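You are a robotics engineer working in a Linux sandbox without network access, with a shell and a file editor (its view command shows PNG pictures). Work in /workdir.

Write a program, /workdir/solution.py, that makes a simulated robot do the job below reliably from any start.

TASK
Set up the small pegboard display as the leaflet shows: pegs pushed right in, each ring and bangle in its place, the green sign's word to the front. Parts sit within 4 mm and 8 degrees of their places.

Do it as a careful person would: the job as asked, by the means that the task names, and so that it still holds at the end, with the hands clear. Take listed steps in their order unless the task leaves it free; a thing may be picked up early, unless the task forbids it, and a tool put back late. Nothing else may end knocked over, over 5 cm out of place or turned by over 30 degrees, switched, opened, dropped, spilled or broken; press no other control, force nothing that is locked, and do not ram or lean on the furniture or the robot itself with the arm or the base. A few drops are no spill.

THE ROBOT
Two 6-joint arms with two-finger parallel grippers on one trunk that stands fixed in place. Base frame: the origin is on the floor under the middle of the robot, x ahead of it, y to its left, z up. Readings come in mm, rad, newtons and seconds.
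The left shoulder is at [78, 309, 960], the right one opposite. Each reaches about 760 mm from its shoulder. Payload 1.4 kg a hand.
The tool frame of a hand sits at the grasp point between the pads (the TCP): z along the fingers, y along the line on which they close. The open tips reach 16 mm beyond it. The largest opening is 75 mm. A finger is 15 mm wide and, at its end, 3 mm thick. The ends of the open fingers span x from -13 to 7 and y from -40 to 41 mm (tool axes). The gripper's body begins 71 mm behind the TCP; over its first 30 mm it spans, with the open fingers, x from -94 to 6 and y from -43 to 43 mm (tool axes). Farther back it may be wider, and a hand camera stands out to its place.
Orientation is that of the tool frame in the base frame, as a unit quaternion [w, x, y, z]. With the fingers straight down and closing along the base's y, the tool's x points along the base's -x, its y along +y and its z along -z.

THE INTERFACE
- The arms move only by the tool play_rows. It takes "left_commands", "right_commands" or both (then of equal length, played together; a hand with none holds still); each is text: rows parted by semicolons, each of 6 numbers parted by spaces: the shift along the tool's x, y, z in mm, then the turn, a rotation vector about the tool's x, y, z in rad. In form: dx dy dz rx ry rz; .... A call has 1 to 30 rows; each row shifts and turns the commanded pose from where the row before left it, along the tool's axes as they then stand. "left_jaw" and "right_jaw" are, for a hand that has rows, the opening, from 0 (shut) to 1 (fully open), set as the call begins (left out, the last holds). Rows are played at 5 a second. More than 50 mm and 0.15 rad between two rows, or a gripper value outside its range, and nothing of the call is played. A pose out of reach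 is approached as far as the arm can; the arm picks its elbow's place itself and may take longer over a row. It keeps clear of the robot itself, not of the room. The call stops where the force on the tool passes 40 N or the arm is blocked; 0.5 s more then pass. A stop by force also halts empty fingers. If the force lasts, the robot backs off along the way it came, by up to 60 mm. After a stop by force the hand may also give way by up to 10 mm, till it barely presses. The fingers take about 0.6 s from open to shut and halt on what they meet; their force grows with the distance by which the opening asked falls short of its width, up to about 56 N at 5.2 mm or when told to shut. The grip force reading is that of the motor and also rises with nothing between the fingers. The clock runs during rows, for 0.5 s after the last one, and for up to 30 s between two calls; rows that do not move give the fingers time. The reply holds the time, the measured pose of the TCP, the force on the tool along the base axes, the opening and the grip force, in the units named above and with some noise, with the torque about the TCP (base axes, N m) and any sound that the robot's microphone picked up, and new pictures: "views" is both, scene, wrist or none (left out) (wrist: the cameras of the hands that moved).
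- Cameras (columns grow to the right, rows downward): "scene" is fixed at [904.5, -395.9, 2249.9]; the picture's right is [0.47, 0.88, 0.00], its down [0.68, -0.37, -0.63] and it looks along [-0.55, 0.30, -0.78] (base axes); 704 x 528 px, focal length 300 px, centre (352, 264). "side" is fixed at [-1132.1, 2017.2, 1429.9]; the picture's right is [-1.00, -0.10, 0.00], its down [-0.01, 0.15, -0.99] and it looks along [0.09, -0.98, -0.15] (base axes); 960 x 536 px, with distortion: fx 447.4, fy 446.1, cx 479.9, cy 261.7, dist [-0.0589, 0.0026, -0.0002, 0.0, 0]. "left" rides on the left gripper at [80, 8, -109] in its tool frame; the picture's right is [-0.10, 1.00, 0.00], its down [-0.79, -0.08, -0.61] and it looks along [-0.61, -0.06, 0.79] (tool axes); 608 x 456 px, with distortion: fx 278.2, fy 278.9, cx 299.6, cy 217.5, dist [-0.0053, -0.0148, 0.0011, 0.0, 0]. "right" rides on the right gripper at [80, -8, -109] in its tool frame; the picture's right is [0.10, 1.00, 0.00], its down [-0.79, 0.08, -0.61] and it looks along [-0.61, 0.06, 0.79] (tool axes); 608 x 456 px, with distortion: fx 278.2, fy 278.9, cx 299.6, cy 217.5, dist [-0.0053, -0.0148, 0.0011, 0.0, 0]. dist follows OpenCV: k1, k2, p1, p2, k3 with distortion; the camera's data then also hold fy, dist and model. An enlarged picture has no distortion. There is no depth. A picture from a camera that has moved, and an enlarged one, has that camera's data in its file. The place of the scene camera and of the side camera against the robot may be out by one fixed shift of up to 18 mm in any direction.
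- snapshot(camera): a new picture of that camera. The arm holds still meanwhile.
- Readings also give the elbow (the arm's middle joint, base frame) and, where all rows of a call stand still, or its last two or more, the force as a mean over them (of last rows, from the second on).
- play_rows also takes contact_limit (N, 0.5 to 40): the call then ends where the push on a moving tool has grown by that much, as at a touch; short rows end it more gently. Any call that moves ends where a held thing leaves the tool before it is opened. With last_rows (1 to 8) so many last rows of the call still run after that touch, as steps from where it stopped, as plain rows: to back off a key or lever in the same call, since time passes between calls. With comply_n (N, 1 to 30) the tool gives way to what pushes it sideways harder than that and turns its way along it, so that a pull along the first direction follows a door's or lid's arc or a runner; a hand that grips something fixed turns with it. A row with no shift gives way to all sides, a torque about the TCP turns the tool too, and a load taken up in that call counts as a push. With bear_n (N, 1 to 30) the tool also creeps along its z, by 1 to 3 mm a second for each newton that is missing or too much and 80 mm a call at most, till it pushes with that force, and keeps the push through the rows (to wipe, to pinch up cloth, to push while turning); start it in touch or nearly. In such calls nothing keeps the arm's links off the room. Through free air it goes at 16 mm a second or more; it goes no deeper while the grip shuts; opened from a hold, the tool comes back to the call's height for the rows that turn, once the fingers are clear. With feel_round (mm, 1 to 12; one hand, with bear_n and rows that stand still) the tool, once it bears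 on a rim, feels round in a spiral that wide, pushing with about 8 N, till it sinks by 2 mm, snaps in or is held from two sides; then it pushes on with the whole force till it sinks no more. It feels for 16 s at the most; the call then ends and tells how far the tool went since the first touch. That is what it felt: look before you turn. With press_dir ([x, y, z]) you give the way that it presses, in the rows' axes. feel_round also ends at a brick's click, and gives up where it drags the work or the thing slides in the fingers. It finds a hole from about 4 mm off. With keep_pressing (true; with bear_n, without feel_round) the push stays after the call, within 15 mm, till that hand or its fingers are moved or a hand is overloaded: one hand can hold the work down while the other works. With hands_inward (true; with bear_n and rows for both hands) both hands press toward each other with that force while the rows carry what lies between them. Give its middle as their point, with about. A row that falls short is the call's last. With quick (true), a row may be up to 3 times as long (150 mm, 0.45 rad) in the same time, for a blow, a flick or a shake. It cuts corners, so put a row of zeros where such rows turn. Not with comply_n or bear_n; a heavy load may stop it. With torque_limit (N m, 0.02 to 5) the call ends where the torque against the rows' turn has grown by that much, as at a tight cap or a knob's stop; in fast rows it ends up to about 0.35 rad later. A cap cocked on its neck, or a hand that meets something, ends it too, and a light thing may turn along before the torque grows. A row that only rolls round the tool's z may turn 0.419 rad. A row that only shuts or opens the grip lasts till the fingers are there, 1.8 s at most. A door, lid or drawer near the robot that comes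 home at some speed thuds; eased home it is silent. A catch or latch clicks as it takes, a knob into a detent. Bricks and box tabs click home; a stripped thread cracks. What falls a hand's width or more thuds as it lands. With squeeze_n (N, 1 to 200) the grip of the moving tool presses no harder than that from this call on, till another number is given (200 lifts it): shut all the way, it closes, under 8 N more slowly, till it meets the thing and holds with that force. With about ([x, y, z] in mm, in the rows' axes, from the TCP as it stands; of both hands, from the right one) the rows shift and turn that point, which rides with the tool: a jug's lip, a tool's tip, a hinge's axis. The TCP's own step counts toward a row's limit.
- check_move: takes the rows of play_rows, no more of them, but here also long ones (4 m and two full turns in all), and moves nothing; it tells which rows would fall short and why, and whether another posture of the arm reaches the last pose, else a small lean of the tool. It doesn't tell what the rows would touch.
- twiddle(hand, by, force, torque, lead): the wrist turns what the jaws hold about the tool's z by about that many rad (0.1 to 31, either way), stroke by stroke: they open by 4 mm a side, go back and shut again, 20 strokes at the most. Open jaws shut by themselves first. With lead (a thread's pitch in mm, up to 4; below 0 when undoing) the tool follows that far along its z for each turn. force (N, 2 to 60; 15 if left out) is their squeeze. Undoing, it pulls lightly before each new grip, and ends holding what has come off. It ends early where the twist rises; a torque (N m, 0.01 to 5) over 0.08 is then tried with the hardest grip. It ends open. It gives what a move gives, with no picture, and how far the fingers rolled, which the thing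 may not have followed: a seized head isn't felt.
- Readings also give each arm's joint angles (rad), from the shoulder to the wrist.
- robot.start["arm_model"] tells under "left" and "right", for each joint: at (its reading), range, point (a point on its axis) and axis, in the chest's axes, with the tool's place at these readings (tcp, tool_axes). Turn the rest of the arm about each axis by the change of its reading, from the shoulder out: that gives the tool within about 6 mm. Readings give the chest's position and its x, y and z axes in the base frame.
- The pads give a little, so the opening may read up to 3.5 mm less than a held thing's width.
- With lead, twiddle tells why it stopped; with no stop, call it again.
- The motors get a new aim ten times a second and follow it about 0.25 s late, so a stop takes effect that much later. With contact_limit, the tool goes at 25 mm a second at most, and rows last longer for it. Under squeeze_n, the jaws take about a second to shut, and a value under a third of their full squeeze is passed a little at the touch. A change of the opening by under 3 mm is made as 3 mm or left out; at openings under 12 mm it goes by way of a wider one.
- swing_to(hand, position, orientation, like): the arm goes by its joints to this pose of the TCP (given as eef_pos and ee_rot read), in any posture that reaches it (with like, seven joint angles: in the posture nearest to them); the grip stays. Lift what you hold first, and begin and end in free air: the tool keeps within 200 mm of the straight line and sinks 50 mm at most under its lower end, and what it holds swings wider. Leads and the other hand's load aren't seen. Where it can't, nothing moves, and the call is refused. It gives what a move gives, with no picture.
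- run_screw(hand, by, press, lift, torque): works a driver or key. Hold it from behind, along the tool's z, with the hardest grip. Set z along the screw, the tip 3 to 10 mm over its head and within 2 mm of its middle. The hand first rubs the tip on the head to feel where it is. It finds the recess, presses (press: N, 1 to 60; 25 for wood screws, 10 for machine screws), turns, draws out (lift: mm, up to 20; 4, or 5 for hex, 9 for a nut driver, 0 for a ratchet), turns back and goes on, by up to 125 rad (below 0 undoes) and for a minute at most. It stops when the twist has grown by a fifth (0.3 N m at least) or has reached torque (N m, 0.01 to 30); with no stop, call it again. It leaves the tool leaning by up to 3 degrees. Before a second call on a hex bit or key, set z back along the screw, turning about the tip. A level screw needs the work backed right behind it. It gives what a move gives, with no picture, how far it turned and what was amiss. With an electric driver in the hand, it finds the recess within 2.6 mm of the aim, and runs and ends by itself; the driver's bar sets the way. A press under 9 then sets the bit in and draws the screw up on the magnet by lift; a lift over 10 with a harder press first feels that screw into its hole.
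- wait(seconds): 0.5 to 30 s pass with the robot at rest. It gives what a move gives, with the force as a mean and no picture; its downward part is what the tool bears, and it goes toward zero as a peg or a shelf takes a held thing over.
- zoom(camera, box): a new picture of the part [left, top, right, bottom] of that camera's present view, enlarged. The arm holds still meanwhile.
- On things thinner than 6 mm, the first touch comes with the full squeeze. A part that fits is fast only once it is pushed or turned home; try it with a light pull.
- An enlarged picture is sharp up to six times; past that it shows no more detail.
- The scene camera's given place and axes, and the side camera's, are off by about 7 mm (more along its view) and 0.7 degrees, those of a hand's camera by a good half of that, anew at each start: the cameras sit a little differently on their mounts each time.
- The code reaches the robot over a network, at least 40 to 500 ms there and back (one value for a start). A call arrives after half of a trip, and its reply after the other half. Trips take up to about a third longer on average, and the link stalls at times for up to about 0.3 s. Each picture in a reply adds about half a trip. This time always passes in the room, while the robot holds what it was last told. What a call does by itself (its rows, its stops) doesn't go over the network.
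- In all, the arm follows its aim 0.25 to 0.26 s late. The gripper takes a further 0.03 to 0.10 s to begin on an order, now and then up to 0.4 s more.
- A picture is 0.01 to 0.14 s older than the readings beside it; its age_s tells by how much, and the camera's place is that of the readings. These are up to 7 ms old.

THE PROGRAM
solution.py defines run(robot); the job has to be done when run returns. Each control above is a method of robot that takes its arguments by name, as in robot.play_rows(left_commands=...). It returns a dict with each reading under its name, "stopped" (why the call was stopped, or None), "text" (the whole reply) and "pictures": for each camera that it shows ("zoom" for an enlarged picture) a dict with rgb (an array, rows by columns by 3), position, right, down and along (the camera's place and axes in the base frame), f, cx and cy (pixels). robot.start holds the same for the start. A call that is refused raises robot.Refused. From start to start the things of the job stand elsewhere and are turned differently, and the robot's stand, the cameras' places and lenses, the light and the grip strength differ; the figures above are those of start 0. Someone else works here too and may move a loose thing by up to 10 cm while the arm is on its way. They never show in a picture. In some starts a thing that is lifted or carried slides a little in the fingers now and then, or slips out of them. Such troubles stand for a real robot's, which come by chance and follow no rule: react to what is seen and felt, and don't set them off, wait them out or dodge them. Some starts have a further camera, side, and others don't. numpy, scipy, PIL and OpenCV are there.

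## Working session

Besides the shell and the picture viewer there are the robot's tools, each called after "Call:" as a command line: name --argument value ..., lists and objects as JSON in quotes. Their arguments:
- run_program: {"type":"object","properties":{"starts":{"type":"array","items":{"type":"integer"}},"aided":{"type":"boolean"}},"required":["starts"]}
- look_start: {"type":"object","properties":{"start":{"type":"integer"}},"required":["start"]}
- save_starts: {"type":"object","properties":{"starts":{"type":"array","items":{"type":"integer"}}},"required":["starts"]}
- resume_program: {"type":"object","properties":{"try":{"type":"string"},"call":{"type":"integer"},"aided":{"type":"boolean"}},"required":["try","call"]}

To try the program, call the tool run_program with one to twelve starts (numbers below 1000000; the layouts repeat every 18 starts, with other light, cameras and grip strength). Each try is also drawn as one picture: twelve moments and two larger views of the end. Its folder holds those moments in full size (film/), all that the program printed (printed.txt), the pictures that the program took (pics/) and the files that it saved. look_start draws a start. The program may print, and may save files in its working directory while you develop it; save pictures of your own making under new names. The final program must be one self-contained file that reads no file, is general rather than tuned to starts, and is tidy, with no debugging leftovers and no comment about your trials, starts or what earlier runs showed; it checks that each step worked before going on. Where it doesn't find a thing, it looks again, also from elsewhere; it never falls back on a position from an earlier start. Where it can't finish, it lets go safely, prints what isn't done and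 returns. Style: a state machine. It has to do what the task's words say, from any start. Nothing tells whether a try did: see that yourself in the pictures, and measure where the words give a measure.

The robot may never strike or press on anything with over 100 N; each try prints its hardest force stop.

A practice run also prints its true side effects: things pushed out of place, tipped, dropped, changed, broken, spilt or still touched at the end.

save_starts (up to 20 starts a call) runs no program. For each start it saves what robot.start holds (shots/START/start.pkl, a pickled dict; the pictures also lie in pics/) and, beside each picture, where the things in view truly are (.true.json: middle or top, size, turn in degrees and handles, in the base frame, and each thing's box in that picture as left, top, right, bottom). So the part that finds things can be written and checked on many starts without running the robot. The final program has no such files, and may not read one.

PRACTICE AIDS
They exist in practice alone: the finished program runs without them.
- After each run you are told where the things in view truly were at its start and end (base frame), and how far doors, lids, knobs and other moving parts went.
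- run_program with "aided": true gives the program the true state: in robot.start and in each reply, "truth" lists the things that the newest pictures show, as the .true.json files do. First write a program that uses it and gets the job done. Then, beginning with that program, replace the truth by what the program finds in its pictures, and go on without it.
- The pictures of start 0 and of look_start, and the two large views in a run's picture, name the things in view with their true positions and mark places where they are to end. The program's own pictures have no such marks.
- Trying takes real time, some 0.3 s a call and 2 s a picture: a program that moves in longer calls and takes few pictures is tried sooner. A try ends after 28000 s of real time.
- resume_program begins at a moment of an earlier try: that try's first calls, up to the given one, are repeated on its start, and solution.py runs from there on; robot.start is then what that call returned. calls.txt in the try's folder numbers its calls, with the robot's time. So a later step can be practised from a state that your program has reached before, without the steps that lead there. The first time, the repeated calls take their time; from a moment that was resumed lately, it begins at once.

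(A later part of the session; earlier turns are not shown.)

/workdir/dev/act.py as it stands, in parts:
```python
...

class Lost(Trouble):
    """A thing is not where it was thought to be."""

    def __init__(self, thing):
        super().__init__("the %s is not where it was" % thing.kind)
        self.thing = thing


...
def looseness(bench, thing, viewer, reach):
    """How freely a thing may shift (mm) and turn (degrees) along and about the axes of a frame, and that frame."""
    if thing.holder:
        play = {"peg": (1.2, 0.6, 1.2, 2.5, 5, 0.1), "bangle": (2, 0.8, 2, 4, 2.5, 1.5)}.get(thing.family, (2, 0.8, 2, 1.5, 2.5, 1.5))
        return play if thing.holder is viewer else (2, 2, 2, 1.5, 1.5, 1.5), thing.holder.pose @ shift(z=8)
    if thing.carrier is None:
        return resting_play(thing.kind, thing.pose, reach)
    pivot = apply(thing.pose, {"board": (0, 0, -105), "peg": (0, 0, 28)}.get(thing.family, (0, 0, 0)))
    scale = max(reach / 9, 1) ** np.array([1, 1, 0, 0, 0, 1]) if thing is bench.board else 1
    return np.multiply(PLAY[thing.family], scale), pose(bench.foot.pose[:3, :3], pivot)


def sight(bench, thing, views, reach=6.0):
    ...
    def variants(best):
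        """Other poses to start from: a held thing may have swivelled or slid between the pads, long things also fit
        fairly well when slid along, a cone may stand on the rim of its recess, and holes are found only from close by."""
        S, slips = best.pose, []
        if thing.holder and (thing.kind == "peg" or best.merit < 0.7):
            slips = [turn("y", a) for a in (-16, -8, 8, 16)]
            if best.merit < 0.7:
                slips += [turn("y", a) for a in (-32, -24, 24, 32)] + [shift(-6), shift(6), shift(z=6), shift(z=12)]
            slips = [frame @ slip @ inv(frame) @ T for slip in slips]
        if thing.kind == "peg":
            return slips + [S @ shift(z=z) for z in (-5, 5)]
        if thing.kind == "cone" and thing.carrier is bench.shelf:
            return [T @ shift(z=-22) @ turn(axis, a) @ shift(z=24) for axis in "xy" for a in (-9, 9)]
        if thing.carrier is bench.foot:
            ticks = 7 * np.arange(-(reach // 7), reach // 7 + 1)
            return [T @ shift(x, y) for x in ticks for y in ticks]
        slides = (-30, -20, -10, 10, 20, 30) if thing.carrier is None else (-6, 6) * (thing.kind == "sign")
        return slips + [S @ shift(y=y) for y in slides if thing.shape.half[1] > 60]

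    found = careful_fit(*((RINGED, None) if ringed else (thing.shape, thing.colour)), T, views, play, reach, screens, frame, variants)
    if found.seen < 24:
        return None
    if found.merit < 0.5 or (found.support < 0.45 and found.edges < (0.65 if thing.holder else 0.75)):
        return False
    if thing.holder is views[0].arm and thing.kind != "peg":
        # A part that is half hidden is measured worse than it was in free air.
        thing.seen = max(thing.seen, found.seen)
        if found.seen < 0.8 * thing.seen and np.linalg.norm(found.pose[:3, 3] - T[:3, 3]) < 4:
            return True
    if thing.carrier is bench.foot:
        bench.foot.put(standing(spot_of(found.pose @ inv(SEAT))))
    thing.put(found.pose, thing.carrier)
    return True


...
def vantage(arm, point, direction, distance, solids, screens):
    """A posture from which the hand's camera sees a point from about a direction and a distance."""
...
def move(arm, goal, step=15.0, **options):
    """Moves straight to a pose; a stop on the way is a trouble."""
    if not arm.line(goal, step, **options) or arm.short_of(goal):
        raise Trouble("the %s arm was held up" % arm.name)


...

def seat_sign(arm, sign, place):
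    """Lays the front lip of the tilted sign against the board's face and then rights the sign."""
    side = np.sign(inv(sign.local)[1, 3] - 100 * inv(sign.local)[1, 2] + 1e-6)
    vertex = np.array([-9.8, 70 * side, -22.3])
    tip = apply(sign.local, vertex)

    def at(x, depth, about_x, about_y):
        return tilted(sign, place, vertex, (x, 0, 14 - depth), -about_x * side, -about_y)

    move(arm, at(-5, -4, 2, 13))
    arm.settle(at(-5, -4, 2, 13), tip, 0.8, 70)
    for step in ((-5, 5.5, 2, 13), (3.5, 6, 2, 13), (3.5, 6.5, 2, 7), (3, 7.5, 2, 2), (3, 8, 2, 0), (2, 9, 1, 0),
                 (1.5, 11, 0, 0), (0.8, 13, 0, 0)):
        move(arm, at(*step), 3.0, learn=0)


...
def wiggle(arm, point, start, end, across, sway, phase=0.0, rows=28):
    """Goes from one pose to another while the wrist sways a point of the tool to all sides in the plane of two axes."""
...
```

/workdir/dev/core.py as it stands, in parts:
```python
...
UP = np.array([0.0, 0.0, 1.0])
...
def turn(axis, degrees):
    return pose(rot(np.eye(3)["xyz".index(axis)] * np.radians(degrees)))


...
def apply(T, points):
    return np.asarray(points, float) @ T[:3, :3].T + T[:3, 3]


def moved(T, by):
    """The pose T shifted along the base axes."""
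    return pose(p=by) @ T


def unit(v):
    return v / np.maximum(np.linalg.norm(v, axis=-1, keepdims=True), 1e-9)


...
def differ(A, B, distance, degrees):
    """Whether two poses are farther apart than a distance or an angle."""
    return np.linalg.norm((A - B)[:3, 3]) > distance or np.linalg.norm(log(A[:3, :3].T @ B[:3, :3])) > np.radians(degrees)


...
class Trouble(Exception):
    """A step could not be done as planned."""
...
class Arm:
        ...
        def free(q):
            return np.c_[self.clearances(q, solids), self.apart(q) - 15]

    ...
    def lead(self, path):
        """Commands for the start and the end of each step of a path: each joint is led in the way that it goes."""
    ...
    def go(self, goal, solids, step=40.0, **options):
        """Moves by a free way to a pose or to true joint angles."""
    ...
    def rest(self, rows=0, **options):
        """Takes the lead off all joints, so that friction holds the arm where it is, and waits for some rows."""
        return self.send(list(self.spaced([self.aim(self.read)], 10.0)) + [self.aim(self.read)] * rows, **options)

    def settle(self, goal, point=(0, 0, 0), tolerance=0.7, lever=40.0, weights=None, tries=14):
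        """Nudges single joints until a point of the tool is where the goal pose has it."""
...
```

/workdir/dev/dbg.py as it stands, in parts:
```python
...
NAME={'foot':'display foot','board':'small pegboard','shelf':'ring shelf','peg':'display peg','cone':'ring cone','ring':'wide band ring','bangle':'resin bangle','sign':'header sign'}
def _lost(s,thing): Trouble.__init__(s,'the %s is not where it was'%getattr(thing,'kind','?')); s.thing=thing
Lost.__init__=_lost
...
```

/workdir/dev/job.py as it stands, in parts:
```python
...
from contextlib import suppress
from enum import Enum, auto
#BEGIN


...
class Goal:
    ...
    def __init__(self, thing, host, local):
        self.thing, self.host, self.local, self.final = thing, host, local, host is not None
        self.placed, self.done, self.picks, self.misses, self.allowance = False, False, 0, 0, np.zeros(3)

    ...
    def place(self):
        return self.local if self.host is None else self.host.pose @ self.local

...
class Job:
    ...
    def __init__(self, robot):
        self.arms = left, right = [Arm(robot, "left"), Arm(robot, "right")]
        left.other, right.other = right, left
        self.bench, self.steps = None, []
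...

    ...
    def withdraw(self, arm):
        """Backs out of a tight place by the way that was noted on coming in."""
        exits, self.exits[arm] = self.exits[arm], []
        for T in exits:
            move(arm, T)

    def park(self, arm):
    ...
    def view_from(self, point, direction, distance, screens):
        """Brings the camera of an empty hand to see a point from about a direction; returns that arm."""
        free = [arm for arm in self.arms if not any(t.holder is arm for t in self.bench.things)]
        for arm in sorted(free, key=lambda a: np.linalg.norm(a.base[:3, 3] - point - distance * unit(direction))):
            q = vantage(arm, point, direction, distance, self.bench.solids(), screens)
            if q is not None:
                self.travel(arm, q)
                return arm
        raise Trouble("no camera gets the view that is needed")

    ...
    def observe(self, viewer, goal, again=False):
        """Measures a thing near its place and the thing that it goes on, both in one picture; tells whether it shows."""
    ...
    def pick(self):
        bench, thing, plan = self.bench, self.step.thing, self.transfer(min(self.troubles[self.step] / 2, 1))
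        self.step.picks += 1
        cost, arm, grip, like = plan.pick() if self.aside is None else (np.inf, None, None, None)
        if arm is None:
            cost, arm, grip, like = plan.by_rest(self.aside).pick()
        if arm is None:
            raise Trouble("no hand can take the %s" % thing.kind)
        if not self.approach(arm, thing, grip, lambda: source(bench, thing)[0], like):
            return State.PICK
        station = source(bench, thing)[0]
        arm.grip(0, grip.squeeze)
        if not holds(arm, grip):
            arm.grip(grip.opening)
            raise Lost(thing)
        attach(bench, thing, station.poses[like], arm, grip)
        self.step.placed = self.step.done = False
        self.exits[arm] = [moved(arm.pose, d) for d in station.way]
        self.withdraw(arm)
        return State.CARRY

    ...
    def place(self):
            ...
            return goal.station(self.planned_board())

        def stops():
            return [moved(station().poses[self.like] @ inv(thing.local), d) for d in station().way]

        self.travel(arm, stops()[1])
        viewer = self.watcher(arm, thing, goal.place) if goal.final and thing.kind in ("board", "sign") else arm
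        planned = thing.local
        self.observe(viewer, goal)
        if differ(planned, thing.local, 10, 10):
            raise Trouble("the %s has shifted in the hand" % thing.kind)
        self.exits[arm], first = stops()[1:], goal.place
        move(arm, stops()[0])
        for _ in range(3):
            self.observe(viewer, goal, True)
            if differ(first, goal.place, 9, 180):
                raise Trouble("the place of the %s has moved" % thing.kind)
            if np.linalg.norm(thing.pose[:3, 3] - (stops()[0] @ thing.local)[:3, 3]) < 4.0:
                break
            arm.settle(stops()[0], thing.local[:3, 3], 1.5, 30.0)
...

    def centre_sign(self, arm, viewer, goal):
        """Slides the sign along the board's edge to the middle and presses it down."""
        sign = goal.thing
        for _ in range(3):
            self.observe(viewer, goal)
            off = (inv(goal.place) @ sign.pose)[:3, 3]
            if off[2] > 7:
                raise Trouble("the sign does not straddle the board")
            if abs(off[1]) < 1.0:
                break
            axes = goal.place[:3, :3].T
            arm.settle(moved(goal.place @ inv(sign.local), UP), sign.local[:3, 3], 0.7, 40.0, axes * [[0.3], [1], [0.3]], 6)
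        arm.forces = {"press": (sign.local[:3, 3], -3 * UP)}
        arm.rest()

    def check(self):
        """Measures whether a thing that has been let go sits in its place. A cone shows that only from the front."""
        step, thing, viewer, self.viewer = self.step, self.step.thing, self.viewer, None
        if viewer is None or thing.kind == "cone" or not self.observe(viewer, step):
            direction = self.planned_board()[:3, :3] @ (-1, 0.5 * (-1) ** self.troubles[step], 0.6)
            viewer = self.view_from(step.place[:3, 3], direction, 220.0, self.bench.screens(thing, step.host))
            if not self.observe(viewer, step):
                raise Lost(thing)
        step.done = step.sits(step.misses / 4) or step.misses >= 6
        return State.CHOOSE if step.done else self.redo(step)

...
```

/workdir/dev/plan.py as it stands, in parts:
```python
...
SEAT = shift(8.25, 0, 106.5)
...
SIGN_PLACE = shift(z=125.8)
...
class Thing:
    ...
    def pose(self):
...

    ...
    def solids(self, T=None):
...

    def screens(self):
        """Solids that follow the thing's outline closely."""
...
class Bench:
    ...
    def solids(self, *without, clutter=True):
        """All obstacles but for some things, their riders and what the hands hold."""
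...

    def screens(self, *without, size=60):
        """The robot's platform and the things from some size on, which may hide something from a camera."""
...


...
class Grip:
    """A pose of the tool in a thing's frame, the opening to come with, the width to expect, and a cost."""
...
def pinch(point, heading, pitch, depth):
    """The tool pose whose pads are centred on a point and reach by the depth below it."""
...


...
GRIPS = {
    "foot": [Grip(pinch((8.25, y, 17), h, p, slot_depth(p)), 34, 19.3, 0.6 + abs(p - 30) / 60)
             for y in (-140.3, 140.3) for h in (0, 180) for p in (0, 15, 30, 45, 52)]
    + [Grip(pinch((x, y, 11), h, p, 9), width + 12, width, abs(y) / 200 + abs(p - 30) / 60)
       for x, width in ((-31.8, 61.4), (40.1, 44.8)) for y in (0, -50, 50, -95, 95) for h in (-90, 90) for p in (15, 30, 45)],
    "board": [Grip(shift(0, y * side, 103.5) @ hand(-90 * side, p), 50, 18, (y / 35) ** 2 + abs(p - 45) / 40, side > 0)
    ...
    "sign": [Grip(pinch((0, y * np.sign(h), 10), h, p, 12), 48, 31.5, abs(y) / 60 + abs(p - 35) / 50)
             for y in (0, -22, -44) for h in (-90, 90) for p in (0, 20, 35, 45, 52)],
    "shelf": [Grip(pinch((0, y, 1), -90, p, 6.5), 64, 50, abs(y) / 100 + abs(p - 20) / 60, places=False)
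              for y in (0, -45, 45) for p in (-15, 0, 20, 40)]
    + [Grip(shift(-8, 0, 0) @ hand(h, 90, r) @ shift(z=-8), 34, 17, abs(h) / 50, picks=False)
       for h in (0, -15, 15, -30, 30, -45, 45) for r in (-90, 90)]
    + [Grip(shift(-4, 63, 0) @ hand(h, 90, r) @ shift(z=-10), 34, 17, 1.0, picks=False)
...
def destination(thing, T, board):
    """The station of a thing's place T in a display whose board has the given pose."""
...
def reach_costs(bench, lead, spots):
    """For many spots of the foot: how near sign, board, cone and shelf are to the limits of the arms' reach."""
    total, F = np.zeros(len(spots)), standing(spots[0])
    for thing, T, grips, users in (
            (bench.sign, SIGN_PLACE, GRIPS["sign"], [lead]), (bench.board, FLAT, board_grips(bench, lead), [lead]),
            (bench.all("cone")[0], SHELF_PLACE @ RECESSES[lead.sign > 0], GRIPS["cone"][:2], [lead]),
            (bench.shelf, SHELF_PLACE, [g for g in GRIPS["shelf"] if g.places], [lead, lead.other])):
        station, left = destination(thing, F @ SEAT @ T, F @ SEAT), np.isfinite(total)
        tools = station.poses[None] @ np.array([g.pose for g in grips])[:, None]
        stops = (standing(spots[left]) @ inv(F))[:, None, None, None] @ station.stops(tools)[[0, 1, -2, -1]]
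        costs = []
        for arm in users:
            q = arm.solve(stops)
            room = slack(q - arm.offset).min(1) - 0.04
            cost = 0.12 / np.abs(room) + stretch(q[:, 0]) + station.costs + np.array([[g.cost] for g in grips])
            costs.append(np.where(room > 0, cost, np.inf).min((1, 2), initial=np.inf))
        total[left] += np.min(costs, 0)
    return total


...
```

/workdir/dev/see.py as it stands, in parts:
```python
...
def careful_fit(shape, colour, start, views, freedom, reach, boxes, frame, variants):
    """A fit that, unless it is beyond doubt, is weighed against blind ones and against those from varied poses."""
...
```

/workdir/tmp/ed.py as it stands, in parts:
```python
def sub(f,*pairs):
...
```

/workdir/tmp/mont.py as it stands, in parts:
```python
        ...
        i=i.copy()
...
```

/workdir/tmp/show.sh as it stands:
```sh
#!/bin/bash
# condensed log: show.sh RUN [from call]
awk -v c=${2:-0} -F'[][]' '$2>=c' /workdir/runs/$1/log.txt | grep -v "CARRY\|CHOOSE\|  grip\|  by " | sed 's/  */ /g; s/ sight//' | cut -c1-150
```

```bash
cd /workdir; cat tmp/ed.py; cat > tmp/e1.py <<'E'
from ed import *
sub('act.py','''    def __init__(self, thing):
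        super().__init__("the %s is not where it was" % thing.kind)
''','''    def __init__(self, thing, text="the %s is not where it was"):
        super().__init__(text % thing.kind)
''','''        play = {"peg": (1.2, 0.6, 1.2, 2.5, 5, 0.1), "bangle": (2, 0.8, 2, 4, 2.5, 1.5)}.get(thing.family, (2, 0.8, 2, 1.5, 2.5, 1.5))
        return play''','''        play = HELD_PLAY.get(thing.family, (2, 0.8, 2, 1.5, 2.5, 1.5))
        return play''','''

class Lost(''','''# The same for things that are held, in the tool's axes.
HELD_PLAY = {"peg": (1.2, 0.6, 1.2, 2.5, 5, 0.1), "bangle": (2, 0.8, 2, 4, 2.5, 1.5), "cone": (1.2, 0.6, 1.2, 0.6, 0.8, 0.6)}


class Lost(''','''        S, slips = best.pose, []
        if thing.holder and (thing.kind == "peg" or best.merit < 0.7):
            slips = [turn("y", a) for a in (-16, -8, 8, 16)]
            if best.merit < 0.7:
''','''        S, slips, poor = best.pose, [], best.merit < (0.55 if ringed else 0.7)
        if thing.holder and (thing.kind == "peg" or poor):
            slips = [turn("y", a) for a in (-16, -8, 8, 16)]
            if poor:
''','''    found = careful_fit(*((RINGED, None) if ringed else (thing.shape, thing.colour)), T, views, play, reach, screens, frame, variants)
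    if found.seen < 24:
        return None
    if found.merit < 0.5 or (found.support < 0.45 and found.edges < (0.65 if thing.holder else 0.75)):
        return False
''','''    # Between the fingers the glossy cone shows hardly any colour.
    colour = None if ringed or (thing.kind == "cone" and thing.holder) else thing.colour
    found = careful_fit(RINGED if ringed else thing.shape, colour, T, views, play, reach, screens, frame, variants)
    away = np.linalg.norm(found.pose[:3, 3] - T[:3, 3])
    if found.seen < 24:
        return None
    if found.merit < 0.48 + np.clip(0.03 * (away - 3), 0, 0.2):
        return False
''','''        if found.seen < 0.8 * thing.seen and np.linalg.norm(found.pose[:3, 3] - T[:3, 3]) < 4:''','''        if found.seen < 0.8 * thing.seen and away < 4:''',
'''def seat_sign(''','''def rock_down(arm, board, height):
    """Rocks a board that binds in its slot, so that its weight takes it down by the height that is left."""
    arm.forces = {}
    wiggle(arm, np.zeros(3), arm.pose, moved(arm.pose, -(height + 2) * UP), board.pose[:3, :2].T, 4.0)
    arm.rest(2)


def seat_sign(''')
sub('job.py','''        for T in exits:
            move(arm, T)
''','''        for T, then in zip(exits, exits[1:] + exits[-1:]):
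            move(arm, T)
            if len(arm.load) and np.linalg.norm((then - T)[:2, 3]) > 10:
                arm.settle(T, (0, 0, 10), 1.5, 10.0, tries=5)
''','''        for arm in sorted(free, key=lambda a: np.linalg.norm(a.base[:3, 3] - point - distance * unit(direction))):
            q = vantage(arm, point, direction, distance, self.bench.solids(), screens)
''','''        free.sort(key=lambda arm: np.linalg.norm(arm.base[:3, 3] - point - distance * unit(direction)))
        for hiding, arm in product((screens, []), free):
            q = vantage(arm, point, direction, distance, self.bench.solids(), hiding)
''','''from enum import Enum, auto
''','''from enum import Enum, auto
from itertools import product
''','''            raise Trouble("no hand can take the %s" % thing.kind)
''','''            raise Lost(thing, "no hand can take the %s")
''','''            self.observe(viewer, goal)
            if differ(thing.pose, goal.place, 7, 4):
                raise Trouble("the board has not gone into the slot")
''','''            self.sink_board(arm, viewer, goal)
''','''    def centre_sign(self''','''    def sink_board(self, arm, viewer, goal):
        """Sees to it that the board is so deep in the slot that it can be let go."""
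        board = goal.thing
        for last in (False, False, True):
            self.observe(viewer, goal)
            height = (board.pose - goal.place)[2, 3]
            if last or not 4 < height < 24:
                break
            rock_down(arm, board, height)
        if differ(board.pose, goal.place, 13, 4):
            raise Trouble("the board has not gone into the slot")

    def centre_sign(self''','''            viewer = self.view_from(step.place[:3, 3], direction, 220.0, self.bench.screens(thing, step.host))
''','''            point = apply(step.place, -36 * UP * (thing.kind == "peg"))
            viewer = self.view_from(point, direction, 220.0, self.bench.screens(thing, step.host))
''')
sub('dbg.py',"def _lost(s,thing): Trouble.__init__(s,'the %s is not where it was'%getattr(thing,'kind','?')); s.thing=thing","def _lost(s,thing,text='the %s is not where it was'): Trouble.__init__(s,text%getattr(thing,'kind','?')); s.thing=thing")
E
cd tmp; python e1.py; cat build.py; cat res.sh; ls ../runs/068_start114/marks | sort -n | tail -5
```

```text
def sub(f,*pairs):
    p='/workdir/dev/'+f; s=open(p).read()
    for a,b in zip(pairs[::2],pairs[1::2]):
        assert s.count(a)==1,(s.count(a),a)
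        s=s.replace(a,b)
    open(p,'w').write(s)
def cut(f,a,b,new):
    p='/workdir/dev/'+f; s=open(p).read(); i=s.index(a); j=s.index(b,i+1) if b else len(s)
    open(p,'w').write(s[:i]+new+s[j:])
import re,sys
head='''"""Sets up the pegboard display as the leaflet shows.

Both hand cameras first survey the bench. From these pictures the program finds the arms' true kinematics and all
parts of the kit. A state machine then takes the parts through the leaflet's steps. Each part is looked at before it
is taken, in the hand, over its place and after it has been let go; what is amiss is searched for or done again.
"""
from collections import Counter
from contextlib import suppress
from enum import Enum, auto

'''
parts=[open('/workdir/dev/core.py').read().rstrip()+'\n']
for m in ('cal','see','find','plan','act','job'):
    parts.append(open('/workdir/dev/%s.py'%m).read().split('#BEGIN\n',1)[1].rstrip()+'\n')
open(sys.argv[1] if len(sys.argv)>1 else '/workdir/solution.py','w').write(head+''.join(parts))
#!/bin/bash
# usage: res.sh folder call 'stop expression' ['before statement']
cat > /workdir/solution.py <<EOT
import sys; sys.path.insert(0,'/workdir/dev')
from dbg import *
def before(j):
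    ${4:-pass}
def run(robot):
    resume(robot,'$1',$2,lambda j,s: $3,before)
EOT
1180.pkl
1203.pkl
1205.pkl
1209.pkl
1210.pkl
```

```bash
cd /workdir; cat > tmp/e1.py <<'E'
from ed import *
sub('plan.py','''             for y in (0, -22, -44) for h in (-90, 90) for p in (0, 20, 35, 45, 52)],
''','''             for y in (0, -22, -44) for h in (-90, 90) for p in (0, 20, 35, 45, 52)]
    + [Grip(pinch((0, y, 22 - depth), h, p, depth), 40, 31.5, 4 - depth / 5, places=False)
       for y in (0, -56, 56) for h in (-90, 90) for p in (10, 40) for depth in (2.2, 4.5)],
''','''              for y in (0, -45, 45) for p in (-15, 0, 20, 40)]
''','''              for y in (0, -45, 45) for p in (-15, 0, 20, 40)]
    + [Grip(pinch((0, y, 4), -90, p, 4), 57, 50, 3.0, places=False) for y in (0, -62, 62) for p in (0, 30)]
''','''            (bench.sign, SIGN_PLACE, GRIPS["sign"], [lead]), (bench.board''','''            (bench.sign, SIGN_PLACE, GRIPS["sign"], [lead]), (bench.board''',
'''SHELF_PLACE, [g for g in GRIPS["shelf"] if g.places], [lead, lead.other])):
        station, left = destination(thing, F @ SEAT @ T, F @ SEAT), np.isfinite(total)
''','''SHELF_PLACE, GRIPS["shelf"], [lead, lead.other])):
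        station, left = destination(thing, F @ SEAT @ T, F @ SEAT), np.isfinite(total)
        grips = [g for g in grips if g.places]
''')
E
cd tmp; python e1.py; sed -i 's/^from enum import Enum, auto$/from enum import Enum, auto\nfrom itertools import product/' build.py; bash res.sh 068_start114 1205 'j.troubles[j.step]>=5'
```

```text
(no output)
```

Call:
resume_program --try "068_start114" --call 1205 --aided true

```text
start 114: the program ran to its end; ended at 2247 s after 170 calls; force stops 0; side effects: none; picture: runs/069_start114/film.png
truly, at the start (base frame, mm): display foot middle [491.0, 55.0, 757.0], turned -81.0 degrees; small pegboard middle [424.0, 368.0, 865.0], turned 3.0 degrees; display peg middle [219.0, 183.0, 759.0], turned -83.0 degrees; display peg middle [224.0, 145.0, 759.0], turned -83.0 degrees; display peg middle [228.0, 109.0, 759.0], turned -83.0 degrees; display peg middle [232.0, 74.0, 759.0], turned -83.0 degrees; display peg middle [236.0, 38.0, 759.0], turned -83.0 degrees; display peg middle [240.0, 2.0, 759.0], turned -83.0 degrees; ring shelf middle [233.0, 263.0, 748.0], turned 5.0 degrees; ring cone middle [466.0, -158.0, 764.0], turned -76.0 degrees; wide band ring middle [359.0, -157.0, 744.0], turned -113.0 degrees; ring cone middle [543.0, -196.0, 764.0], turned -69.0 degrees; wide band ring middle [427.0, -241.0, 744.0], turned 135.0 degrees; resin bangle middle [333.0, -235.0, 748.0], turned -84.0 degrees; resin bangle middle [209.0, -103.0, 748.0], turned -79.0 degrees; resin bangle middle [197.0, -209.0, 748.0], turned -94.0 degrees
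truly, at the end (base frame, mm): display foot middle [490.0, 89.0, 757.0], turned -73.0 degrees; small pegboard middle [497.0, 90.0, 864.0], turned -73.0 degrees; display peg middle [440.0, 166.0, 809.0], turned -75.0 degrees; display peg middle [468.0, 80.0, 809.0], turned 91.0 degrees; display peg middle [494.0, -5.0, 855.0], turned 111.0 degrees; display peg middle [439.0, 167.0, 945.0], turned -78.0 degrees; display peg middle [466.0, 81.0, 945.0], turned 107.0 degrees; display peg middle [493.0, -6.0, 945.0], turned 110.0 degrees; ring shelf middle [449.0, 122.0, 817.0], turned 107.0 degrees; ring cone middle [437.0, 155.0, 846.0], turned -99.0 degrees; wide band ring middle [437.0, 155.0, 856.0], turned -136.0 degrees; ring cone middle [459.0, 87.0, 846.0], turned -67.0 degrees; wide band ring middle [458.0, 88.0, 856.0], turned 138.0 degrees; resin bangle middle [491.0, -7.0, 830.0], turned -70.0 degrees; resin bangle middle [435.0, 167.0, 920.0], turned 119.0 degrees; resin bangle middle [462.0, 80.0, 920.0], turned -56.0 degrees
pick: the sign is not where it was
```

```bash
cd /workdir; bash tmp/show.sh 069_start114 | grep -v settle | head -60
```

```text
[1205] PICK sign 1214s
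[1209] sign FAILED sup 0.00/0.38 n 92 d [-26.3 4.3 -0.5] [ 0. -0.4 -0. ] 
[1209] sign FAILED sup 0.52/0.65 n 126 d [14.2 15.1 -0.6] [-0. -0.2 -0.8] 
[1209] TROUBLE the sign is not where it was ['pick', 'approach']
[1209] RECOVER sign 1220s
[1210] SEARCH sign 1221s
[1220] PICK sign 1244s
[1224] sign sup 0.98/0.96 n 129 d [-0.2 0.3 -0.2] [-0.1 0. -0.1] 
[1227] sign sup 0.75/0.96 n 160 d [ 0.3 -0.2 -0.1] [-0.2 0.2 0.1] 
[1234] sign held sup 0.77/0.90 n 110 d [-0.2 0.3 0.6] [ 0.3 -0.7 -0.2] 
[1234] PLACE sign 1261s
[1237] sign held sup 0.72/0.90 n 110 d [ 0.1 0.1 -0.1] [-0.3 0.1 0.1] 
[1240] sign held sup 0.69/0.93 n 110 d [ 0. -0. -0.] [ 0.1 0. -0. ] 
[1244] sign held sup 0.72/0.92 n 110 d [-0.1 0. 0.2] [-0.1 -0. -0. ] 
[1257] sign sup 0.81/0.95 n 144 d [ 0.1 1.4 -0.7] [-0.3 -0.6 -0.2] 
[1257] PICK sign 1285s
[1261] sign sup 1.00/0.99 n 113 d [-0.7 -0.9 -0.4] [-0.1 -0.2 -0.1] 
[1264] sign sup 0.66/0.92 n 123 d [0.6 0.5 0.1] [-0.2 -0. 0.2] 
[1273] sign held sup 0.70/0.75 n 89 d [ 0.3 0.3 -0.2] [ 0.2 -0.1 0.4] 
[1273] PLACE sign 1300s
[1277] board sup 0.92/0.98 n 324 d [-0.2 2.8 -0. ] [ 0.1 -0. 0.4] err [-0.8 2.8 -0.1]
[1277] sign held sup 0.84/0.89 n 284 d [-0.1 -0. -3. ] [-1.8 0.4 0.7] 
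[1280] board sup 0.90/0.96 n 323 d [-0.1 -0.2 0.1] [-0.1 -0. -0.1] err [-0.9 2.6 0. ]
[1280] sign held sup 0.80/0.86 n 303 d [ 0. -0.6 1.2] [ 0.9 -0.2 -0.4] 
[1294] board sup 0.91/0.96 n 243 d [ 0.3 -0.2 -0.1] [ 0.1 -0.2 0. ] err [-0.6 2.4 -0.1]
[1294] sign held sup 0.82/0.93 n 125 d [-0.3 0.4 -0.5] [ 0.2 -0.1 -0.6] 
[1299] CHECK sign 1343s
[1301] board sup 0.91/0.95 n 246 d [ 0.4 -0.2 0. ] [ 0. -0. -0.] err [-0.2 2.2 -0.1]
[1301] sign sup 0.90/0.99 n 125 d [0.1 0.3 0.5] [-0.2 0.2 -0. ] 
[1301] misfit 0.6 mm 0.3 deg [0.15 0.29 0.45]
[1301] INSPECT 1345s
[1306] board sup 0.80/0.92 n 250 d [-1.1 -2.8 -0.3] [ 0. -0. -0.4] err [-1.3 -0.7 -0.4]
[1309] board sup 0.96/0.99 n 296 d [1.2 2.1 0.8] [ 0. -0. 0.4] err [-0.1 1.4 0.4]
[1313] peg sup 0.80/0.88 n 95 d [-0.4 0.2 -0.1] [ 0.1 -0.2 -0.5] err [0.4 2. 0.6]
[1317] peg sup 0.66/0.68 n 193 d [-0.6 0.1 0.2] [-0. 0.2 -0.6] err [-0.5 1.8 1.3]
[1321] peg sup 0.60/0.72 n 235 d [-0.5 0. 0.2] [ 0. -0.1 -0.1] err [0.4 1.8 1. ]
[1325] peg sup 0.75/0.79 n 222 d [-0.7 0.3 -0.1] [ 0.2 -0.5 -0.5] err [-0.9 1.5 0.3]
[1329] peg sup 0.59/0.79 n 259 d [-0.8 0.3 0.1] [ 0.1 -0.3 -0.5] err [-1.1 1.7 0.6]
[1333] peg sup 0.56/0.75 n 204 d [-1.5 -0.8 -0.3] [ 0.3 -1. 0.9] err [-0.2 1.4 0.9]
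[1337] shelf sup 0.78/0.77 n 334 d [-1.5 -0.1 -0.1] [-0.3 0.8 -0.1] err [-0.7 1.2 0.8]
[1341] cone sup 0.79/0.79 n 289 d [-0.5 0.3 0.2] [-0. -0.2 -0. ] err [-0.4 2.1 0.4]
[1345] ring sup 0.74/0.79 n 187 d [-0.8 -0.5 0.2] [ 1.8 -0.7 0. ] err [-1.3 1.7 0.3]
[1349] cone sup 0.86/0.86 n 325 d [-0.8 0.1 0.4] [ 0.4 -0.7 -0. ] err [-0.6 2.3 0.9]
[1353] ring sup 0.84/0.89 n 206 d [ 0. -0.1 0.1] [ 1.4 1.4 -0. ] err [0. 1.2 0.8]
[1357] orange sup 0.77/0.88 n 402 d [-1.4 1.1 0.1] [-0.1 0.5 -0.1] err [-1. 2.3 0.6]
[1361] teal sup 0.74/0.88 n 397 d [-1.2 1. 0.5] [-0.4 1.4 1.5] err [-0.6 1.9 1.1]
[1365] pink sup 0.77/0.79 n 409 d [ 0. -1.6 -0.1] [ 0.1 -0.3 1.6] err [ 26.3 -86.9 1.2]
[1369] purple sup 0.73/0.80 n 450 d [0.3 0.3 0.1] [-0.2 0.7 0.6] err [0.4 2. 1.1]
[1373] sign sup 0.96/0.97 n 263 d [-0.2 0.7 -0. ] [-0.1 0.4 0. ] 
[1373] inspect board 1.9/1 peg 1.8/3 peg 1.7/3 peg 1.2/3 peg 1.6/3 peg 1.9/3 peg 1.5/3 shelf 2.6/2 ring 0.6/2 cone 0.4/1 ring 0.1/2 cone 1.5/1 orange 
[1373] FINISH 1405s
```

View /workdir/runs/069_start114/film.png

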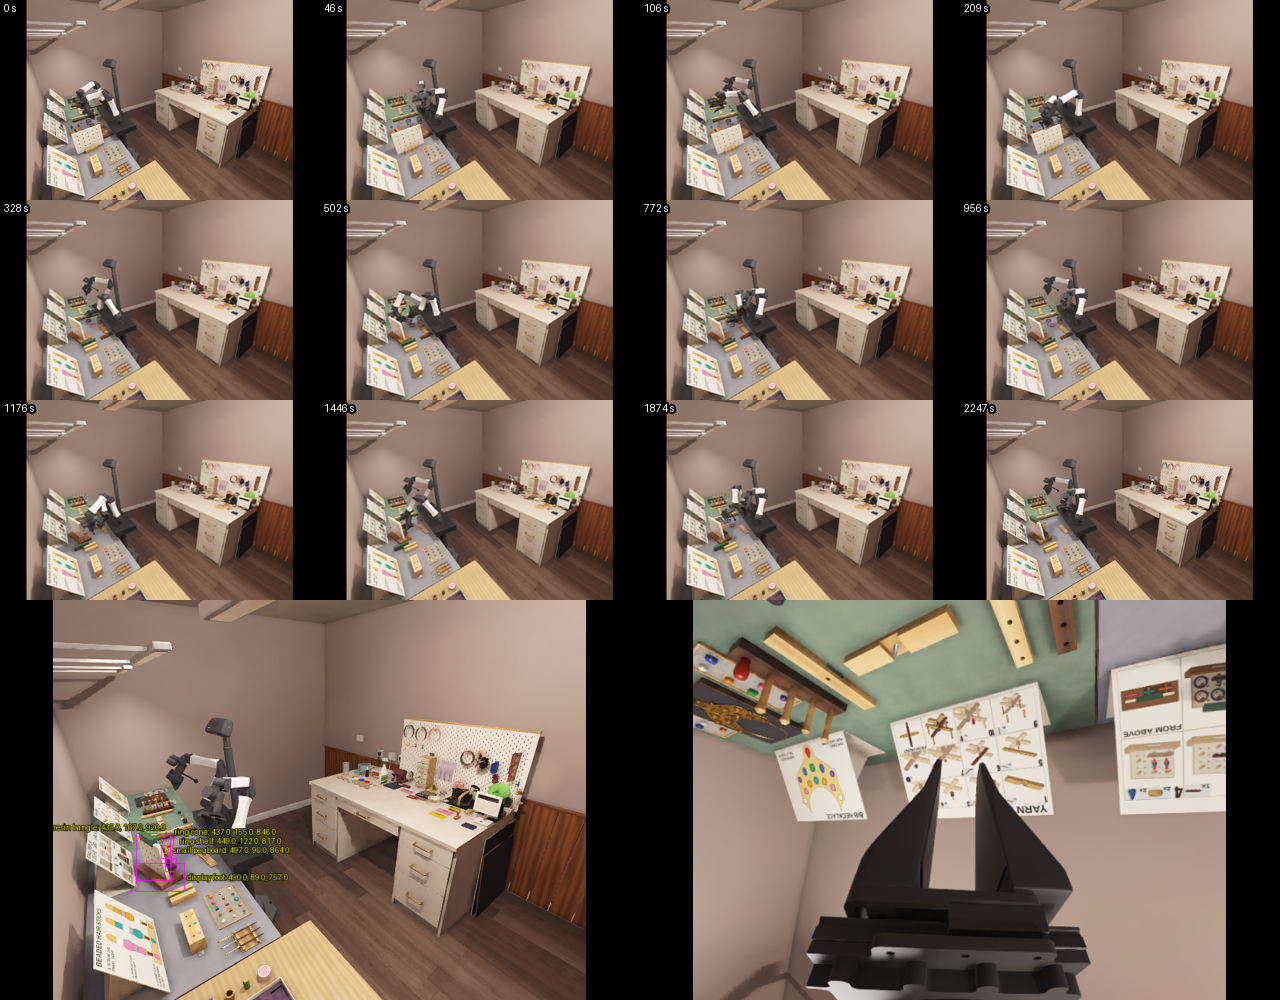

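```bash
cd /workdir; bash tmp/show.sh 068_start116 0 | grep -v "settle" | grep -B8 -A6 "place of the shelf"; bash tmp/show.sh 068_start116 0 | grep -v "settle" | grep -A75 "PLACE cone" | tail -n +60 | grep -v "board\|ring" | head -60; bash tmp/show.sh 068_start117 335 | head -24
```

```text
[697] shelf held sup 0.95/0.98 n 132 d [ 0.1 -0.1 0.3] [-0.1 -0.1 0.1] err [ 0.6 0.3 -0.1]
[697] PLACE shelf 1387s
[700] board sup 0.93/0.96 n 97 d [-0.2 -0.1 0.3] [-0. 0.1 0.1] err [ 0.3 -0. 0.8]
[700] shelf held sup 0.82/0.81 n 121 d [-1. -0.3 3.6] [-1.2 -2.6 -0.3] err [-4.8 -4.3 2. ]
[703] board sup 0.86/0.95 n 132 d [ 4.2 4.4 -0.4] [-0.6 0.8 -1. ] err [ 0.5 1.5 -0.6]
[703] shelf held sup 0.83/0.77 n 137 d [-0.2 0. 1.8] [0.1 0.3 0.1] err [-3.9 -3.1 0.1]
[713] board sup 0.86/0.94 n 147 d [3.3 3. 0.3] [ 0. -0.1 -0.6] err [ 0.7 1.5 -0.3]
[713] shelf held sup 0.81/0.73 n 140 d [-0. 0.1 0.8] [-0.1 0.4 -0.1] err [-3.3 -1.6 0.6]
[713] TROUBLE the place of the shelf has moved ['place']
[713] RECOVER shelf 1410s
[717] shelf held sup 0.91/0.88 n 138 d [-0.3 0.1 2.2] [ 0.4 -0.2 0.1] err [-2.4 0.1 0.4]
[717] PLACE shelf 1415s
[720] board sup 0.89/0.93 n 121 d [-1.3 0.9 0. ] [ 0.2 -0.1 0. ] err [-0.7 2.4 -0.3]
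[720] shelf held sup 0.94/0.91 n 145 d [-0.4 0.1 2.6] [ 0.2 0.2 -0.1] err [-0.4 1.8 -0.1]
[723] board sup 0.87/0.94 n 149 d [ 0.8 -0.9 -0.1] [-0.1 0. -0.1] err [ 0.2 1.5 -0.4]
[290] sunk 12.3 [ 1.01 -0.26 11.74] tilt [-1.3 -0.2]
[292] PRESS peg 813s
[302] CHECK peg 823s
[304] peg sup 0.57/0.70 n 164 d [-0.6 -0.2 -1. ] [ 1.2 -1.7 0. ] err [-0.2 -1.1 0.6]
[304] misfit 1.2 mm 2.1 deg [-0.62 0.16 -0.96]
[304] PICK peg 824s
[310] peg sup 0.92/0.92 n 187 d [-0.6 0.5 1.1] [ 0.1 -0.4 0.5] err [-0.4 0.4 0.8]
[313] peg sup 0.88/0.87 n 193 d [ 0.8 0.1 -0.3] [ 0. -0. -0.2] err [0.5 0.5 0.5]
[325] peg held sup 0.90/0.94 n 140 d [ 2.6 0.1 -0.3] [ 0.3 -0.8 -0. ] err [1.5 1.3 0.6]
[325] HAND_OVER peg 851s
[328] peg held sup 0.79/0.92 n 140 d [ 0.3 -0.2 -0.6] [0.3 0.3 0. ] err [1. 0. 0.3]
[332] peg held sup 0.73/0.94 n 203 d [ 2. -0.4 0.5] [-0.1 0.3 -0.4] err [-0.4 0.8 1.6]
[341] peg held sup 0.79/0.91 n 145 d [0.6 0.2 0.9] [ 0.2 0.4 -0. ] err [0.1 0.5 1. ]
[341] PLACE peg 877s
[344] peg held sup 0.62/0.81 n 144 d [ 0. -0.1 -0. ] [-0.1 0.1 0. ] err [0.5 0.3 1.4]
[347] peg held sup 0.59/0.76 n 143 d [ 0. -0. -0.] [-0. -0. -0.] err [ 0.9 -0.2 0.5]
[350] peg held sup 0.58/0.83 n 143 d [ 0. -0.1 0. ] [0. 0.1 0. ] err [ 0.2 -0.6 1. ]
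[355] peg held sup 0.54/0.83 n 126 d [-0.1 -0. 0.1] [ 0. -0.1 -0. ] err [ 1.1 -0.3 0.7]
[355] sunk 4.3 [1.47 0.01 3.53] tilt [-0.1 -0. ]
[358] peg held sup 0.57/0.79 n 114 d [-0.3 -0. 0.3] [ 0.1 -0.5 -0. ] err [0.7 0.8 0.5]
--
[844] PLACE cone 1541s
[847] shelf sup 0.97/0.96 n 100 d [-0.4 -0.1 -0.4] [-0.8 0.8 0.1] err [ 0.4 1.5 -0.5]
[847] cone held FAILED sup 0.00/0.00 n 0 d [0. 0. 0.] [0. 0. 0.] err [1.3 0.9 1.7]
[850] shelf sup 0.96/0.99 n 72 d [ 0.3 -0.4 -0.3] [ 0.5 -0.8 0.2] err [ 1.1 -0. -0.7]
[850] cone held FAILED sup 0.00/0.00 n 0 d [0. 0. 0.] [0. 0. 0.] err [1.3 1. 2.1]
[877] CHECK cone 1585s
[880] shelf sup 0.92/0.91 n 221 d [ 1.7 -0. 0.2] [ 0.6 -0.5 -1.4] err [1.5 1.3 1.3]
[880] cone sup 0.93/0.93 n 161 d [ 0. 1.2 -0.7] [-0.5 4.7 -0. ] err [ 2.6 1.9 -0. ]
[880] misfit 1.4 mm 4.7 deg [ 0.62 1.02 -0.76]
[880] PICK cone 1590s
[884] cone sup 0.95/0.95 n 110 d [-1.7 -0.9 0.4] [-0.4 -1.5 -0. ] err [1. 1. 0.3]
[887] cone sup 0.83/0.83 n 122 d [ 0.2 -0.8 0.6] [-0.4 -0.2 0. ] err [1.2 0.1 0.9]
[895] cone held sup 0.74/0.74 n 77 d [ 1.1 0.6 -0.1] [1.6 2.9 1.2] err [0.8 0.2 2.2]
[895] PLACE cone 1608s
[898] shelf sup 0.93/0.88 n 148 d [-0.3 -0.4 -0.5] [-0.9 0.9 0.2] err [ 1.4 0.8 -1.4]
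[898] cone held sup 0.92/0.92 n 76 d [-0.2 -0.2 0.3] [0.3 0. 0.3] err [1.5 1.6 1.4]
[901] shelf sup 0.96/0.96 n 104 d [-0.2 -0. -0.1] [-0.3 -0.1 0. ] err [ 1. 0.3 -1.3]
[901] cone held sup 0.92/0.92 n 74 d [-0.2 0.3 -0.2] [-0.7 -1. -0.6] err [1.2 0.8 1.7]
[918] CHECK cone 1639s
[921] shelf sup 0.92/0.93 n 200 d [1.7 0.2 0.5] [ 1.1 -0.6 0.5] err [1.9 0.4 1.1]
[921] cone sup 0.83/0.83 n 172 d [-0. 0.6 0.5] [ 0.1 6.4 -0.4] err [1.7 0.2 0.9]
[921] misfit 0.8 mm 6.4 deg [0.3 0.52 0.5 ]
[921] PICK cone 1645s
[925] cone sup 0.92/0.92 n 125 d [-1.2 -0.6 0.2] [-1.4 -1. 0. ] err [ 0.4 -0.4 1.1]
[928] cone sup 0.84/0.84 n 127 d [ 0.3 -0.1 0.3] [0.2 0.1 0. ] err [ 0.7 -0.5 1.4]
[936] cone held sup 0.81/0.81 n 89 d [0.8 0.1 0.8] [-0.7 3.1 -0.6] err [ 0.9 -0.2 1.9]
[936] PLACE cone 1662s
[939] shelf sup 0.90/0.85 n 172 d [-0.7 -0.2 0.1] [-1.1 1.3 0.2] err [ 0.9 -0.9 -0.6]
[939] cone held sup 0.88/0.88 n 89 d [ 0. -0.2 0.6] [0.7 1.8 0.6] err [0.8 0. 1.8]
[942] shelf sup 0.96/0.98 n 117 d [-0.2 0.1 0. ] [-0. -0.6 -0. ] err [ 1. -0. -0.7]
[942] cone held sup 0.90/0.90 n 89 d [-0.1 0.2 -0.5] [-0.7 -1.8 -0.6] err [0.8 0.4 1.4]
[962] CHECK cone 1694s
[965] shelf sup 0.92/0.89 n 201 d [ 0.9 0.1 -0. ] [ 1.1 -0.8 0. ] err [0.9 0.6 0.9]
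[965] cone sup 0.88/0.88 n 163 d [ 1.3 0.4 -0.3] [-0.4 5.4 -0. ] err [ 2.8 1.2 -0.1]
[965] misfit 1.4 mm 5.4 deg [ 1.29 -0.38 -0.41]
[986] cone sup 0.96/0.96 n 77 d [-0.2 0.7 -0.4] [0.1 0.1 0. ] err [-0.9 1.4 1.3]
[989] cone sup 1.00/1.00 n 69 d [ 0.1 -0.4 -0.2] [ 0.3 -0.2 -0. ] err [-0.7 1. 1.1]
[993] cone sup 1.00/1.00 n 68 d [ 0.8 -0.8 0.4] [ 0.2 -0.1 0. ] err [0.1 0.2 1.5]
[1045] cone sup 0.80/0.79 n 156 d [ 0.9 -4.6 -0.4] [-0.2 0.4 0.4] err [0. 1.7 1.1]
[336] peg sup 0.96/0.96 n 180 d [-0.9 -0.2 0.8] [-0.1 -0.3 0.2] err [0.2 0.1 0.8]
[339] peg sup 0.94/0.94 n 181 d [-0. 0.3 0. ] [ 0. 0.1 -0.2] err [0.2 0.4 0.8]
[344] settle 3.07 in 4
[349] peg held FAILED sup 0.38/0.49 n 127 d [ 2.7 -0.8 4.3] [ 3.4 -8.6 -0.1] err [-2.1 0.7 -3.5]
[349] peg held FAILED sup 0.38/0.40 n 139 d [-0.4 -0.6 1.5] [ 1.2 -3.3 -0. ] err [ 1. 0.2 -0.7]
[349] HAND_OVER peg 915s
[352] peg held FAILED sup 0.30/0.39 n 142 d [-0.5 -1.4 1.4] [ 2.5 -3.3 -0.1] err [ 1.3 -0.3 -1.9]
[352] peg held FAILED sup 0.37/0.39 n 131 d [-8.8 -0.8 4.1] [ 3.4 -8.7 -0.2] err [ 4.9 -3.7 -9.1]
[356] peg held sup 0.80/0.86 n 193 d [-0.5 -0.8 0.7] [-0. -0.5 -2.7] err [ 0.8 -1. -1. ]
[359] settle 0.78 in 2
[366] peg held sup 0.91/0.99 n 137 d [ 0.2 0.6 -0.5] [-0.2 0.4 0. ] err [ 0.1 -0.6 -0.5]
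[366] PLACE peg 947s
[369] board sup 0.95/0.98 n 169 d [-0.3 -0.5 -0.7] [ 0.1 0. -0. ] err [-0.6 -1.2 -0.1]
[369] peg held sup 0.74/1.00 n 133 d [ 0.1 0. -0.1] [ 0.2 -0. -0. ] err [ 0.6 -1.2 -1. ]
[372] board sup 0.98/0.99 n 149 d [-0. -0.1 -0.1] [ 0. 0.1 -0. ] err [-0.6 -1.3 -0.2]
[372] peg held sup 0.76/1.00 n 131 d [ 0.1 0. -0.1] [-0. 0.1 0. ] err [-0.3 -1.1 -0.9]
[375] board sup 0.96/0.99 n 153 d [ 0.3 0.6 -0.2] [-0.1 -0. 0.1] err [-0.3 -0.7 -0.4]
[375] peg held sup 0.80/1.00 n 131 d [ 0. 0. -0.] [ 0. 0. -0.] err [ 0.3 -0.1 -0.6]
[380] settle 2.26 in 5
[383] board sup 0.97/0.99 n 147 d [ 0.4 0.3 -0. ] [0. 0. 0.1] err [ 0.1 -0.4 -0.4]
[383] peg held sup 0.83/0.99 n 127 d [-0.2 0. 0. ] [-0.1 -0.3 0. ] err [ 0.7 -0.9 -0.8]
[383] sunk 1.8 [-0.01 0.11 2.19] tilt [-0.1 0.4]
[387] board sup 0.99/0.99 n 153 d [-1.4 -1.2 0.1] [ 0. -0.1 -0.2] err [-1.3 -1.7 -0.3]
[387] peg held sup 0.86/1.00 n 132 d [ 0.3 0. -0.2] [-0.1 0.3 0. ] err [-0.4 -1.4 -1. ]
```

```bash
cd /workdir; python tmp/mont.py tmp/m.png 3 0.8 runs/068_start116/s0{697,700,717,880,921,965}.jpg runs/068_start117/s03{39,49,52}.jpg; python tmp/tru.py 068_start116 cone 877 966 | awk 'NR%12==1'; python tmp/tru.py 068_start116 ring 877 966 | grep "^880\|^921\|^965"
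```

```text
877 0[-0.7  1.3 -2.5]
889 0[-0.7  1.3 -2.5]
907 0[0.2 0.7 1.5]
919 0[ 1.   0.2 -2.5]
931 0[ 1.   0.2 -2.5]
949 0[ 0.7 -2.   3.5]
961 0[ 0.4 -0.7 -2.5]
880 0[ 0.8  0.1 -3. ] 0[-0.7  1.3 -2.5] 0[-0.7  1.3 -2.5]
921 0[ 1.6 -0.4 -3. ] 0[ 1.   0.2 -2.5] 0[ 0.4 -0.7 -2.5]
965 0[ 2.5 -1.  -3. ] 0[ 0.4 -0.7 -2.5] 0[ 1.3 -1.2 -2.5]
```

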